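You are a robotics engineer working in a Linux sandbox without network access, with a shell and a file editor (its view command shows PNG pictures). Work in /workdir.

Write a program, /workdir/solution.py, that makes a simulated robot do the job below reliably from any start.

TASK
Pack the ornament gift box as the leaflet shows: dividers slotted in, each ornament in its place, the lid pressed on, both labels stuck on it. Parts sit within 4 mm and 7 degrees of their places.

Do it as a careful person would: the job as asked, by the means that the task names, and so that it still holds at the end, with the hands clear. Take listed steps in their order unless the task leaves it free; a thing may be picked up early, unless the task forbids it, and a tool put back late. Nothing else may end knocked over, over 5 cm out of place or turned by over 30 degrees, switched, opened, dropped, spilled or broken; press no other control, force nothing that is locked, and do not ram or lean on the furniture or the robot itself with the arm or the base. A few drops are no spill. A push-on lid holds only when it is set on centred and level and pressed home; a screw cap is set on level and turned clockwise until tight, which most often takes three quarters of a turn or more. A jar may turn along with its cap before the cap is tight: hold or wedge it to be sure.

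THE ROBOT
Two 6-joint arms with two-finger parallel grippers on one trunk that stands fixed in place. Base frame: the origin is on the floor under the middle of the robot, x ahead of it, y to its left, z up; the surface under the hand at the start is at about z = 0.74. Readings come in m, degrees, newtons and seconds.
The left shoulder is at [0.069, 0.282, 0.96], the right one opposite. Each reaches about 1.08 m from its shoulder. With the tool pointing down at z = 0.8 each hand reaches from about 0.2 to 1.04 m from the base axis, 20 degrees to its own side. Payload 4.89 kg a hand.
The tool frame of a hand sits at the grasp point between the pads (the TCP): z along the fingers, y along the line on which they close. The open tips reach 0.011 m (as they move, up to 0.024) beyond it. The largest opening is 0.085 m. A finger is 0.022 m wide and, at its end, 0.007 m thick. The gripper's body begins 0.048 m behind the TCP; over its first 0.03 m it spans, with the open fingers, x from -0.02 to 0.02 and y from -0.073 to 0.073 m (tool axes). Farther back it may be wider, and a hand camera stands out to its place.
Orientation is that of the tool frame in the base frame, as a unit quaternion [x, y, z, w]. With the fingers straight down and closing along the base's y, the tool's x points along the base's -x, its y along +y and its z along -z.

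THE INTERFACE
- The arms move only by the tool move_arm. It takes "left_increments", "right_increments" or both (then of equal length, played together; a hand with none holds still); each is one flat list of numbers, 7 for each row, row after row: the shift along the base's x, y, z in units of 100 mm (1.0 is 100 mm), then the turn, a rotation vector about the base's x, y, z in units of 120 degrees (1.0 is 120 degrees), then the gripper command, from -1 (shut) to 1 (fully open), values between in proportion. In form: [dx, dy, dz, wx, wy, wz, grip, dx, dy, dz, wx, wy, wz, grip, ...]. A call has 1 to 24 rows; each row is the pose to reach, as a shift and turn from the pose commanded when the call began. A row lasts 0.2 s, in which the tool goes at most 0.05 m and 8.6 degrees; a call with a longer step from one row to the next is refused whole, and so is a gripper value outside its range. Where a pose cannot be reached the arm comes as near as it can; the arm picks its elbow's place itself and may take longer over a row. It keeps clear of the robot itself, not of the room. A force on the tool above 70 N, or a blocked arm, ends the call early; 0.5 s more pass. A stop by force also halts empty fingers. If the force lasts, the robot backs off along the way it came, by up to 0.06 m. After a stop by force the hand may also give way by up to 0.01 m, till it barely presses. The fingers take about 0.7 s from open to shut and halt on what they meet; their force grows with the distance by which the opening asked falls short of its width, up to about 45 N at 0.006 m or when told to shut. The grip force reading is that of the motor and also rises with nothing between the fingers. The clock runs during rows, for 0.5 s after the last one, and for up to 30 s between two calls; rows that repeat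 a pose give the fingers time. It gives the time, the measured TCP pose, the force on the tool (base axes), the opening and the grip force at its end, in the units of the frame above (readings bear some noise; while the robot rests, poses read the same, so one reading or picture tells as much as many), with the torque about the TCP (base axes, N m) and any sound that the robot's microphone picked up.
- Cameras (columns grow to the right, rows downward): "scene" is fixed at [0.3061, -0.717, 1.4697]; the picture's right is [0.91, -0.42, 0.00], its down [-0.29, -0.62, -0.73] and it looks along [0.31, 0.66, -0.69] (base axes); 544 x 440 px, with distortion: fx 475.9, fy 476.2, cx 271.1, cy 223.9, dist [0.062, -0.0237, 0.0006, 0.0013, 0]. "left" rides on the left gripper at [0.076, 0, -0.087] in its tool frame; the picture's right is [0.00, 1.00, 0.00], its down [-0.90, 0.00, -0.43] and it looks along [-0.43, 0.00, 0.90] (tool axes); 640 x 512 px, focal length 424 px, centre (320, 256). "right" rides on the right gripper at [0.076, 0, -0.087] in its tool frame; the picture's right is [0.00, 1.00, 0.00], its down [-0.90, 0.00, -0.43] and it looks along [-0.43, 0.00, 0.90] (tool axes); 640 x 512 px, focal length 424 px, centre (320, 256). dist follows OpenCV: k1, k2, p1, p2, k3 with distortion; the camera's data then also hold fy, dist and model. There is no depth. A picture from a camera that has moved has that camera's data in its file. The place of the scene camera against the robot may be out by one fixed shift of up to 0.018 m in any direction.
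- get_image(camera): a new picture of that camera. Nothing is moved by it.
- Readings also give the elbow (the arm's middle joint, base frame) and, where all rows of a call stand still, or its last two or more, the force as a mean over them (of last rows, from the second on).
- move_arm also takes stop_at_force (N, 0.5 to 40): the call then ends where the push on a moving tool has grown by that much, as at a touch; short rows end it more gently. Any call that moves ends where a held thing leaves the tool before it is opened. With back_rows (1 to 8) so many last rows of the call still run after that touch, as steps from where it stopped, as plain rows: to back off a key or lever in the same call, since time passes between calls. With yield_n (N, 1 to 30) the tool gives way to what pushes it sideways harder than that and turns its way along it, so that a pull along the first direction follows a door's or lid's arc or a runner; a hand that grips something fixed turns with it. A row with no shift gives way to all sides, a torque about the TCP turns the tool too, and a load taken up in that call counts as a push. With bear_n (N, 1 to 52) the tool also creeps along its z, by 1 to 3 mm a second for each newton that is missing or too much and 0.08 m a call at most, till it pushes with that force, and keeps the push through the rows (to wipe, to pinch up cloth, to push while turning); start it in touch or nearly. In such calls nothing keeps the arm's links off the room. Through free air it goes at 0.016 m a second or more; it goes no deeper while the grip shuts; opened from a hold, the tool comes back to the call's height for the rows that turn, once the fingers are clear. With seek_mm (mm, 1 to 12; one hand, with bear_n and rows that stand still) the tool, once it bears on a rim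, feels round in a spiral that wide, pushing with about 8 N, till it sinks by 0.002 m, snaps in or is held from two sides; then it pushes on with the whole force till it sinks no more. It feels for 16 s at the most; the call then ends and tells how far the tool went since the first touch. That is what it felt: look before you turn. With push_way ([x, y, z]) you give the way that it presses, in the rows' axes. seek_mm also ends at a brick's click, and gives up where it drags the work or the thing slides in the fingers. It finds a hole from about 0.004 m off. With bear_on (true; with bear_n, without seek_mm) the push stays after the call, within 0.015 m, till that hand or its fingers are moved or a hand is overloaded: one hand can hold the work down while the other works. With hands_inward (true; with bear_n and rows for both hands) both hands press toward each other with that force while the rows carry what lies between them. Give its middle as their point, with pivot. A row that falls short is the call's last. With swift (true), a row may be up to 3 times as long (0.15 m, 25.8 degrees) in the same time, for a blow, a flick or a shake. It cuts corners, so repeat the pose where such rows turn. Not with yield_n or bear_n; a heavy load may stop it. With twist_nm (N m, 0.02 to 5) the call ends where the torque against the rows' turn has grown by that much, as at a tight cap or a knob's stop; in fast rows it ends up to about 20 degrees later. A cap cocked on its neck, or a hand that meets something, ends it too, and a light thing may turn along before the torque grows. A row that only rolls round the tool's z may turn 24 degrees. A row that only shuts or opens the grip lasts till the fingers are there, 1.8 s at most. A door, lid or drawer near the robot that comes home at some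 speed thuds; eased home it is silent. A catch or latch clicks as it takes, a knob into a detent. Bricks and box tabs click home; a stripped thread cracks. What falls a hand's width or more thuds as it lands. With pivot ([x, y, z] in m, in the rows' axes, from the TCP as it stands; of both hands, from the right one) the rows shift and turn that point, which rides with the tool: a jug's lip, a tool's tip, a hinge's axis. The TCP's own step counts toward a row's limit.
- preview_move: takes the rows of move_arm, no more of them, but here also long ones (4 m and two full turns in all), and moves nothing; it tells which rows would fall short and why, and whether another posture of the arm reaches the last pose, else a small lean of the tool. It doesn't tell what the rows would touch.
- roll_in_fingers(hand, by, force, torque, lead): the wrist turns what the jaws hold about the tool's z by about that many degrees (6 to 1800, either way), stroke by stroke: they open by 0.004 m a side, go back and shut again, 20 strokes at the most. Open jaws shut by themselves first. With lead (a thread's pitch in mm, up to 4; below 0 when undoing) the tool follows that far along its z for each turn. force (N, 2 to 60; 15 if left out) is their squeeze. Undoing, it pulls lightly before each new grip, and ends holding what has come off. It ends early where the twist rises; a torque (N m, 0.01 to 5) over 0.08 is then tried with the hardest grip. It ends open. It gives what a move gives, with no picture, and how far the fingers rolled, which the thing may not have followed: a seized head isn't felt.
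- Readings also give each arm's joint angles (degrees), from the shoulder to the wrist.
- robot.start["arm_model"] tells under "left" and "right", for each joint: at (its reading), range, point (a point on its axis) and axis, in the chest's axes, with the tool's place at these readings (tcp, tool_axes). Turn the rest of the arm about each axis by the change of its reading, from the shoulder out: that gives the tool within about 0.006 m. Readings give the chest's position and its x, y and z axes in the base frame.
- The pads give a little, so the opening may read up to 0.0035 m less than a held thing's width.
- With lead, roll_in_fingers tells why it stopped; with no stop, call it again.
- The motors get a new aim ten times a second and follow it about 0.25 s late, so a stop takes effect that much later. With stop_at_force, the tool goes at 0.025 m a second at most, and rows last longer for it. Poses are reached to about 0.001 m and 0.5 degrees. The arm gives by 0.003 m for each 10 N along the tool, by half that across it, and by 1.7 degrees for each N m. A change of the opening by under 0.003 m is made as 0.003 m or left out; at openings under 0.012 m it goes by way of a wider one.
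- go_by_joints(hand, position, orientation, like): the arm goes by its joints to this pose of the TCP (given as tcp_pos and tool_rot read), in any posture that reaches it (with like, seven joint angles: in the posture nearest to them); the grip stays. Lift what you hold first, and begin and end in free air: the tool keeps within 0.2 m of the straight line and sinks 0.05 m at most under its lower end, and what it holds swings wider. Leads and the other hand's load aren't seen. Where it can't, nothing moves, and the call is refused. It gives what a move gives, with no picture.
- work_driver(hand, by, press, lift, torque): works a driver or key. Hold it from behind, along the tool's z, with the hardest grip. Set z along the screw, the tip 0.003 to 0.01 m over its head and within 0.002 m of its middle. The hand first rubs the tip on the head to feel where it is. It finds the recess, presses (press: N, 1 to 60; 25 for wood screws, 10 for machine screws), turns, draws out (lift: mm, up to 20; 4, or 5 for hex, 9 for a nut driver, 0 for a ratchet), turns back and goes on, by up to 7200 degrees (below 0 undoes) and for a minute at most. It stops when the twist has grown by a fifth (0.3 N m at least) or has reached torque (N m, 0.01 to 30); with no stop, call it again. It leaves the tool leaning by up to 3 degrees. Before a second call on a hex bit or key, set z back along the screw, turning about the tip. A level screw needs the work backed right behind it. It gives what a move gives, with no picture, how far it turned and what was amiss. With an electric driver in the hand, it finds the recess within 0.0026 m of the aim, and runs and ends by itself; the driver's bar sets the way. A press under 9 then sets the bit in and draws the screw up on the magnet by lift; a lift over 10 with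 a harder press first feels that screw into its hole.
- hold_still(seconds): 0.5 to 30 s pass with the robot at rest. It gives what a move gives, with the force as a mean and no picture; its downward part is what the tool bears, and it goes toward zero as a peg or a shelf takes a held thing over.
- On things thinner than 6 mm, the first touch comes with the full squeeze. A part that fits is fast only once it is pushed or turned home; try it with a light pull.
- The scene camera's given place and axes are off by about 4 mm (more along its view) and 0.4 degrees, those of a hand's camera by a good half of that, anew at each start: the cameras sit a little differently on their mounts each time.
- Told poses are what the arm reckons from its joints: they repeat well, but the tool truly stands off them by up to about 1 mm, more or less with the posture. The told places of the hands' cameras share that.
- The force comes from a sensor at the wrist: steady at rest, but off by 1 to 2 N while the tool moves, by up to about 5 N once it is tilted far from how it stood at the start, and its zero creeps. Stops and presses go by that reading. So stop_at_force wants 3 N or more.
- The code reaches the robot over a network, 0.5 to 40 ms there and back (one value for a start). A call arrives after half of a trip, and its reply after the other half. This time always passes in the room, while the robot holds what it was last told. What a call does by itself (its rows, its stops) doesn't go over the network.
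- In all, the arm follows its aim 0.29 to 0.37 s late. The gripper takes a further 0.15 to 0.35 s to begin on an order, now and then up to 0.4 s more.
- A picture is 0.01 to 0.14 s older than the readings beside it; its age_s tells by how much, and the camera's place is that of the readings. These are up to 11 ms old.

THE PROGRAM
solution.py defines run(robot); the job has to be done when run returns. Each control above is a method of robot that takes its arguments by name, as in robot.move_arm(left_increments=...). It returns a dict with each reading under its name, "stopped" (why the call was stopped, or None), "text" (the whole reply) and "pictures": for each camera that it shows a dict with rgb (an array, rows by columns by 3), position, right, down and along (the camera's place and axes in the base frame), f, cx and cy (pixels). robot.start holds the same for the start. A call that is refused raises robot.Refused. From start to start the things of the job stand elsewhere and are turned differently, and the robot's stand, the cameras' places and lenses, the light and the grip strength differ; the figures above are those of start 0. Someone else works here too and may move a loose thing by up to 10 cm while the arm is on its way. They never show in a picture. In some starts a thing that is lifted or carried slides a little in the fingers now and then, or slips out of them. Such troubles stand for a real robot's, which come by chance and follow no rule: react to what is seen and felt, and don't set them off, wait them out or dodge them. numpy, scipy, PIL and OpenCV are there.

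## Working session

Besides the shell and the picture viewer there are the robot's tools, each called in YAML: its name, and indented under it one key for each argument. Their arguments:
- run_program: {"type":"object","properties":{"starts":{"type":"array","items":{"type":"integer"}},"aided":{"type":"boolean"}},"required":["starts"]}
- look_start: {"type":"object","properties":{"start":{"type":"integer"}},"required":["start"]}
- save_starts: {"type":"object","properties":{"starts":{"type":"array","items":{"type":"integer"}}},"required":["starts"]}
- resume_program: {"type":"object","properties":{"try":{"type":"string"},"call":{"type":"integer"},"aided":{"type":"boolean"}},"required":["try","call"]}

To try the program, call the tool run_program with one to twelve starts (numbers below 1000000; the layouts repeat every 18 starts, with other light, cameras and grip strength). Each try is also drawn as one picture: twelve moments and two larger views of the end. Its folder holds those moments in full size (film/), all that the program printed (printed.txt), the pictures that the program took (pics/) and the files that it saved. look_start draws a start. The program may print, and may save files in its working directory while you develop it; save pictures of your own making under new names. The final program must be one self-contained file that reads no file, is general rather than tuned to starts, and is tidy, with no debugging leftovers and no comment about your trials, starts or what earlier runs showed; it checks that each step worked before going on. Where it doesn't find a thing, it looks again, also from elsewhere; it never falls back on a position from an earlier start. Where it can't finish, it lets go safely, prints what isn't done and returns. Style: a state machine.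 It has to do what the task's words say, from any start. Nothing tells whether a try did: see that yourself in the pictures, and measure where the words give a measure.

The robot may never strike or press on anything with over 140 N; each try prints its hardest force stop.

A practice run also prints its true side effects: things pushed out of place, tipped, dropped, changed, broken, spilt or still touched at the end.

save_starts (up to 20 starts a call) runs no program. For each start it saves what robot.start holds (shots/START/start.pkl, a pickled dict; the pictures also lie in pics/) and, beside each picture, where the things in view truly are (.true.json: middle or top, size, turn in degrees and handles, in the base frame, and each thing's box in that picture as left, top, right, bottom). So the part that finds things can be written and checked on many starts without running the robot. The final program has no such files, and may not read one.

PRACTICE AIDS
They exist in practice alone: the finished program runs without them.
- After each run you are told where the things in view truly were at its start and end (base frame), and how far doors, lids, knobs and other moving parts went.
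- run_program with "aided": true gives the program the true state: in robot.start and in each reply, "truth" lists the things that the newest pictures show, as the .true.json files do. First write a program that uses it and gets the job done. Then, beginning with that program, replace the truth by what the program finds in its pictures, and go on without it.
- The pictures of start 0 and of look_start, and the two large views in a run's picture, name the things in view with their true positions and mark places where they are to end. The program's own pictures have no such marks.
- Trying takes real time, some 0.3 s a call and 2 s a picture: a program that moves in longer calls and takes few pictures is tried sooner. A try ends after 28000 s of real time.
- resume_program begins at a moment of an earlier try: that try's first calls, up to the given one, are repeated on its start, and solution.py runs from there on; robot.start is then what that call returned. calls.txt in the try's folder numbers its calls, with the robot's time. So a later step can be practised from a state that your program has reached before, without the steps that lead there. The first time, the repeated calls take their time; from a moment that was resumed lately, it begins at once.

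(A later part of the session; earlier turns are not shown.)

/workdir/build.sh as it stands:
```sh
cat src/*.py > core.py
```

```bash
cd /workdir; cat harness.py
```

```text
# development wrapper: logs states, compares with truth when aided
import sys; sys.path.insert(0,'/workdir')
import core, pickle, time, traceback, os, json
from core import *
np.set_printoptions(precision=1,suppress=True,linewidth=200)
KIND={'red bauble':'red','gold bauble':'gold','red yarn ball':'yarn','gilded pine cone':'cone','berry sprig':'sprig','cinnamon bundle':'cinnamon'}
class Spy:
    def __init__(s,robot): s._r=robot; s.n=0; s.pics=0; s.truth=None; s.t=0; s.log=open('moves.txt','w')
    def __getattr__(s,k):
        v=getattr(s._r,k)
        if k in('move_arm','get_image','preview_move','hold_still'):
            def f(**kw):
                r=v(**kw); s.n+=1
                if k=='get_image': s.truth=r.get('truth'); s.pics+=1
                if k=='preview_move' and 'every row is in reach' not in r['text']: print('      preview',s.n,r['text'][:330].replace('\n',' '))
                if k=='move_arm':
                    s.t=r['time']
                    h='left' if 'left_increments' in kw else 'right'
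                    if r['stopped'] and 'as much as was asked' not in r['stopped']: print('      !',s.n,r['stopped'][:90],'w %.1f'%(r[h+'_gripper_width']*1000))
                    print(s.n,h[0],'t%.0f'%s.t,np.array(r[h+'_tcp_pos'])*1000,'F',np.array(r[h+'_ft_force']),'T',np.array(r[h+'_wrist_torque'])*1000,'w %.1f'%(r[h+'_gripper_width']*1000),'rows',len(kw[h+'_increments'])//7,'stop',kw.get('stop_at_force'),(r['stopped'] or '')[:60],file=s.log,flush=True)
                    if r.get('heard'): print('      heard',s.n,r['heard'])
                return r
            return f
        return v
def tframe(x):
    k=KIND.get(x['name']); c=np.array(x['centre'],float)
    return Frame(c,x['yaw']-(90 if k in('cone','sprig') else 0))
def ttray(spy,b):
    t=[x for x in spy.truth or [] if 'kraft tray' in x['name']]
    return t and Frame(at_height(t[0]['centre'],RIM),b.tray.yaw+wrap(t[0]['yaw']-b.tray.yaw,180))
def run(robot,first=0,restore=None,hook=None,last=99,lost=None,drop=False,droplid=None,film=False,only=None,dropo=(),downy=None,at=(0,1.1),rolled=None,astray=()):
    spy=Spy(robot); S={}; real=sys.stdout; sys.stdout=open('log.txt','w',buffering=1)
    look=Arm.look
    def look2(a):
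        v=look(a); v.call=spy.n; S['v']=v
        pickle.dump(dict(rgb=v.rgb.astype(np.uint8),f=v.f,cx=v.centre[0],cy=v.centre[1],position=v.told_pos,right=v.told_axes[:,0],down=v.told_axes[:,1],along=v.told_axes[:,2],opening=a.opening,mount=a.mount,grey=a.grey,truth=spy.truth,pose=(a.actual.pos,a.actual.yaw,a.actual.lean),tray=S['b'].tray and (S['b'].tray.pos,S['b'].tray.yaw),tag=S.get('tag')),open('v%04d.pkl'%spy.n,'wb'))
        return v
    Arm.look=look2
    play=Arm._play
    def play2(a,poses,opening,**kw):
        if film and S.get('tag',('',''))[1]=='place' and 'label' in S['tag'][0] and a.pose.pos[2]<.83 and a.partner.pose.pos[2]<.86:
            r=play(a,poses,opening,**kw); (a if bool(length(a.pose.lean)) and not a is S['b'].arm else a.partner).look(); return r
        return play(a,poses,opening,**kw)
    Arm._play=play2
    judge=Step.judge
    def judge2(st,d,a): st.seen=(d,a); judge(st,d,a)
    Step.judge=judge2
    ag=core.agenda
    def agenda2(b):
        S['b']=b; steps=ag(b)
        if restore:
            d=pickle.load(open(restore,'rb')); spy.n=d.pop('n')
            for n,(m,g,ask,p) in d.pop('arms').items(): a=b.arms[n]; a.mount,a.grey,a.asked=m,g,ask; a.pose=pose_from(*a._measured(),p)
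            b.arm=b.arms[d.pop('arm')]; b.racked=[r for r in RACK if r in d['racked']]; d.pop('racked'); b.__dict__.update(d)
        if restore: b.slotted=[(s.half,s.place_in_tray) for s in steps[1:min(first,4)]]
        if lost: b.racked=list(RACK[first:]); steps[first].frame=Frame(np.array([*lost,TABLE]),0.); steps[first].left_at=steps[first].frame.pos
        if downy: WAYS['gold'].down_y=WAYS['red'].down_y=downy
        for i,(dx,dy) in (rolled or {}).items():
            st=steps[i]
            def sd(turned=0.,st=st,f=st.set_down,dx=dx,dy=dy):
                g=f(turned); return g if S['tag'][1] not in('pick','place') else replace(g,pos=g.pos+dx*MM*g.axes[:,0]+dy*MM*np.sign(st.place_in_tray[1])*heading(b.tray.yaw+90))
            def pk(st=st,f=st.pick,dx=dx):
                t=core.CAP_TILT; core.CAP_TILT=t+3.27*dx
                try: return f()
                finally: core.CAP_TILT=t
            st.set_down,st.pick=sd,pk
        for i in astray:
            def cr(*a,st=steps[i],f=steps[i].choose_remedy):
                r=f(*a)
                if r is None and not hasattr(st,'forced'): st.forced=1; return st.roll_back
                return r
            steps[i].choose_remedy=cr
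        for i in dropo:
            def lift(st=steps[i],f=steps[i].lift,i=i):
                rng=np.random.default_rng(int(abs(b.tray.pos[0])*1e6)+i); u=rng.uniform(*at)
                if hasattr(st,'dropped'): return f()
                st.dropped=1; arm=st.move.arm
                if u<.3: arm.go(st.move.pick.backed(.015+.15*u),step=.012,rest=0)
                else:
                    f(); goal=st.move.hold.pose(arm,st.set_down(st.move.turn) if i>3 else b.in_tray(st.place_in_tray).moved((0,0,st.move.turn))).at_height(CRUISE-.02)
                    b.travel(arm,arm.pose.at_height(CRUISE).toward(goal,min(1,(u-.3)/.7)),rest=0)
                l,ask=arm.load,arm.asked; arm.grip(arm.opening+.012); arm.retreat(arm.pose.backed(.03)); arm.grip(ask); arm.load=l
                raise Trouble('test drop %.2f'%u)
            steps[i].lift=lift
        if drop:
            for st in steps[1:4]:
                def place(st=st,f=st.place):
                    if hasattr(st,'dropped'): return f()
                    st.dropped=1; arm=st.move.arm; rng=np.random.default_rng(int(abs(b.tray.pos[0])*1e6)+len(b.racked))
                    goal=st.move.hold.pose(arm,b.in_tray(st.place_in_tray).moved((0,0,st.move.turn))).at_height(CRUISE-.02)
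                    b.travel(arm,arm.pose.at_height(CRUISE).toward(goal,rng.uniform(.1,1)),rest=0); l=arm.load; arm.grip(.03); arm.grip(0.); arm.load=l
                    raise Trouble('test drop')
                st.place=place
        if droplid:
            def place(st=steps[20],f=steps[20].place):
                if hasattr(st,'dropped'): return f()
                st.dropped=1; arm=st.move.arm; rng=np.random.default_rng(int(abs(b.tray.pos[0])*1e6))
                goal=st.move.hold.pose(arm,st.goal(st.move.turn,.07)).at_height(CRUISE)
                b.travel(arm,arm.pose.at_height(CRUISE).toward(goal,rng.uniform(*droplid)),rest=0); l=arm.load; arm.grip(.06); arm.grip(.031); arm.load=l
                raise Trouble('test drop')
            steps[20].place=place
        for i,st in enumerate(steps):
            st.i=i
            for name in [s.value for s in State if hasattr(st,s.value)]:
                def wrapd(st=st,name=name,f=getattr(st,name)):
                    S['tag']=(st.name,name); print('--',st.name,name,file=spy.log); n0=spy.n; t0=time.process_time()
                    if name=='find' and not hasattr(st,'begun'):
                        st.begun=1; print('#%d %s  @%d t=%.0f'%(st.i,st.name,spy.n,spy.t))
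                        d={k:v for k,v in b.__dict__.items() if k not in('arms','arm')}; d['n']=spy.n; d['arm']=b.arm.name; d['arms']={n:(a.mount,a.grey,a.asked,a.pose.yaw) for n,a in b.arms.items()}
                        if st.i: pickle.dump({**d,'views':[slim(v) for v in b.views]},open('state%02d.pkl'%st.i,'wb'))
                    try: r=f()
                    finally: pass
                    o=''
                    m=st.move
                    if name=='correct' and getattr(st,'remedy',None): o+=' '+st.remedy.__name__
                    if name=='pick' and m: o+=' %s lean %.0f yaw %.0f open %.0f w %.1f %s'%(m.arm.name,length(m.pick.lean),m.pick.yaw,m.opening*1000,m.arm.opening*1000,'ASIDE' if m.aside else '')
                    if name=='find' and isinstance(st,Divider) and st.slot not in b.racked and st.frame:
                        c=st.frame.place((0,0,-.018)); xs=[x for x in spy.truth or [] if x['name'].endswith(' divider')]
                        o+=' LOOSE p%.0f r%.0f z%.0f'%(st.frame.pitch,st.frame.roll,(c[2]-TABLE)*1000)
                        if xs: x=min(xs,key=lambda x:length(c-x['centre'])); o+=' e%.1f t%d'%(length(c-x['centre'])*1000,x['tilt'])
                    if name=='find' and isinstance(st,Lid) and b.lid: o+=' lid %s y%.0f p%.1f r%.1f'%(b.lid.pos*1000,b.lid.yaw,b.lid.pitch,b.lid.roll)
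                    if name=='find' and isinstance(st,Ornament) and st.thing and hasattr(st,'dropped'):
                        xs=[x for x in spy.truth or [] if KIND.get(x['name'])==st.kind]
                        if xs: x=min(xs,key=lambda x:length(st.thing.frame.pos-x['centre'])); o+=' DROPPED at %s e%.1f t%d'%(b.tray.local(x['centre'])*1000,length(st.thing.frame.pos-x['centre'])*1000,x['tilt'])
                    if name=='check' and getattr(st,'lying',None): o+=' err %s'%np.array(st.error(st.lying))
                    if st.i==0 and name=='check': o+=' %s %s lid %s'%(b.arms['left'].mount,b.arms['right'].mount,b.lid)
                    if name=='check' and hasattr(st,'seen'): o+=' seen %.1f %.1f'%st.seen
                    if name=='check' and isinstance(st,Straighten):
                        import judge as J
                        g=b.in_tray(st.bauble.place_in_tray); tr=[x for x in spy.truth if 'tray' in x['name'] or length(flat(g.pos-x['centre']))<.012]
                        try: o+=' TRUE %s'%np.array(J.errors(tr,b.tray.yaw)[0][1:])
                        except Exception: pass
                        if st.bauble.lying: o+=' back %s'%(st.way_back()@g.axes*1000)
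                        if r is State.CORRECT: o+=' ROLL'
                    if name=='check' and isinstance(st,Label):
                        lid=[x for x in spy.truth or [] if 'lid' in x['name']]; lab=[x for x in spy.truth or [] if ('price','caution')[st.index] in x['name']]
                        if lid and lab:
                            g=st.goal(st.index,b.label_turn); L=Frame(np.array(lid[0]['centre'],float),g.yaw+wrap(lid[0]['yaw']-g.yaw,180))
                            o+=' LAB %s'%np.r_[(L.local(lab[0]['centre'])[:2]-st.PLACES[st.index])*1000,wrap(lab[0]['yaw']-L.yaw,180)]
                    T=b.tray and ttray(spy,b)
                    if T and name in('check','place'):
                        o+=' trayerr %s'%np.r_[T.local(b.tray.pos)[:2]*1000,b.tray.yaw-T.yaw]
                        if isinstance(st,Ornament) and name=='check':
                            g=b.in_tray(st.place_in_tray); G=Frame(T.place((*st.place_in_tray[:2],0)),T.yaw+st.place_in_tray[3]); sg=np.array([1,np.sign(st.place_in_tray[1])])
                            xs=[x for x in spy.truth if KIND.get(x['name'])==st.kind and length(flat(G.local(x['centre'])))<.03]
                            for x in xs: o+=' TRUE %s tilt %s'%(np.r_[((x['centre']-G.pos)@spin(T.yaw))[:2]*1000*sg,0 if st.kind in BALLS else wrap(tframe(x).yaw-G.yaw,180 if st.kind=='cinnamon' else 360)],x['tilt'])
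                    if hook: o+=hook(st,name,r,spy,S) or ''
                    print('   %s>%s @%d cpu %.0f%s'%(name,r.value,spy.n,time.process_time()-t0,o))
                    return r
                setattr(st,name,wrapd)
        return [steps[i] for i in only] if only else steps[first:last+1]
    core.agenda=agenda2
    try: core.run(spy)
    except Exception: traceback.print_exc(file=sys.stdout)
    finally: core.agenda=ag; Step.judge=judge; Arm.look=look; Arm._play=play
    print('calls',spy.n,'pics',spy.pics,'t',spy.t); sys.stdout=real; L=open('log.txt').read().splitlines(); print('\n'.join(L[-2:])[-400:])
def slim(v):
    import copy; w=copy.copy(v); w.__dict__.pop('colours',None); w.rgb=v.rgb.astype(np.uint8); return w
```

```bash
cd /workdir && sh build.sh && cp core.py solution.py && rm -rf tmp/src_106 && cp -r src tmp/src_106 && wc -l solution.py && grep -n "print(\|open(\|pickle\|truth\|import " solution.py; grep -n -i "trial\|\brun [0-9]\|start [0-9]\|TODO\|debug" solution.py; awk 'length>120' solution.py | wc -l; python3 -m pyflakes solution.py 2>&1 | head; sed -n 1,40p solution.py; cat src/70_run.py; df -h /workdir | tail -1
```

```text
2908 solution.py
7:import itertools
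8:from collections import Counter
9:from contextlib import suppress
10:from copy import copy
11:from dataclasses import dataclass, replace
12:from enum import Enum
13:from functools import cached_property, lru_cache
15:import cv2
16:import numpy as np
17:from scipy.ndimage import map_coordinates
18:from scipy.optimize import least_squares
19:from scipy.spatial.transform import Rotation
2889:            print(f"{step.name}: {reason}")
2908:    print("Not done: " + "; ".join(undone) if undone else "The box is packed.")
0
python3.13: No module named pyflakes
"""Packs the ornament gift box: dividers, ornaments, lid and labels, in the leaflet's order.

Everything is found with the hand cameras, by fitting the known shapes of the parts to their pictures.
Each step of the leaflet is a small state machine (find, pick, place, check, and states that put things
right), which `carry_out` runs. Lengths are in metres and angles in degrees unless it says otherwise.
"""
import itertools
from collections import Counter
from contextlib import suppress
from copy import copy
from dataclasses import dataclass, replace
from enum import Enum
from functools import cached_property, lru_cache

import cv2
import numpy as np
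from scipy.ndimage import map_coordinates
from scipy.optimize import least_squares
from scipy.spatial.transform import Rotation

MM = 0.001
UP = np.array([0.0, 0.0, 1.0])
TABLE = 0.74
FLOOR = TABLE + 0.004                       # inside of the tray
RIM = TABLE + 0.044
DOWNWARD = np.diag([-1.0, 1.0, -1.0])       # tool axes at yaw 0
CAMERA_AT = np.array([0.076, 0.0, -0.087])  # in tool axes
CAMERA_ALONG = np.array([-0.431, 0.0, 0.902])


# ------------------------------------------------------------------ geometry

def turn(vector):
    """Rotation matrix of a rotation vector in degrees."""
    return Rotation.from_rotvec(vector, degrees=True).as_matrix()


def spin(yaw):
    return turn([0.0, 0.0, yaw])



# ------------------------------------------------------------------ the state machine

# How often one step may come to a state before it is given up; 10 for the other states.
PATIENCE = {State.SEARCH: 3, State.MAKE_ROOM: 6, State.TURN_UP: 6, State.SET_ASIDE: 6, State.RECOVER: 5}


def agenda(bench):
    """The steps in the leaflet's order."""
    ornaments = [("pine cone", "cone", 83.7, 24.8, 0), ("yarn ball", "yarn", 84, -24.8, 0),
                 ("gold bauble", "gold", 84.3, -61.3, 0), ("red bauble", "red", 84.3, 61.3, 0),
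                 ("cinnamon bundle", "cinnamon", 0, 60.4, 0), ("berry sprig", "sprig", 0, 21.7, 0)]
    long = Divider(bench, "the long divider", RACK[0], 0.0)
    second = Divider(bench, "the second short divider", RACK[2], -0.0573, long)
    packing = [Ornament(bench, f"the {which} {name}", kind, sign * x, sign * y, yaw + 90 - 90 * sign)
               for name, kind, x, y, yaw in ornaments for which, sign in (("first", 1), ("second", -1))]
    return [Survey(bench),
            long,
            Divider(bench, "the first short divider", RACK[1], 0.0573, long, second),
            second,
            *packing,
            *(Straighten(bench, step) for step in packing if step.kind in BAUBLES),
            Lid(bench),
            Label(bench, "the price label", 0),
            Label(bench, "the caution label", 1)]


def carry_out(step):
    """Runs a step from state to state, until it is done, has to wait or is given up. False if it is given up."""
    state, reason = State.FIND, "it was not found"
    while state not in (State.DONE, State.WAIT):
        step.visits[state] += 1
        if step.visits[state] > PATIENCE.get(state, 10):
            step.over, step.flaw = True, reason
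            return False
        try:
            state = getattr(step, state.value)()
        except (Trouble, ValueError) as trouble:        # the latter from a fit to a picture that shows too little
            reason, state = str(trouble), State.RECOVER
            print(f"{step.name}: {reason}")
    step.over = state is State.DONE
    return True


def run(robot):
    bench = Bench(robot)
    steps = agenda(bench)
    while step := next((step for step in steps if not step.over), None):
        if not carry_out(step):
            with suppress(Trouble):
                step.let_go()
            if step.vital:
                break
    for arm in (bench.arm, bench.arm.partner):
        with suppress(Trouble):
            if arm.pose.pos[2] < arm.park.pos[2] - 0.05:
                bench.travel(arm, arm.park, arm.partner.pose)
    undone = [f"{step.name} ({step.flaw or 'not begun'})" for step in steps if step.flaw or not step.over]
    print("Not done: " + "; ".join(undone) if undone else "The box is packed.")
/dev/vda        252G   18G   65G  22% /
```

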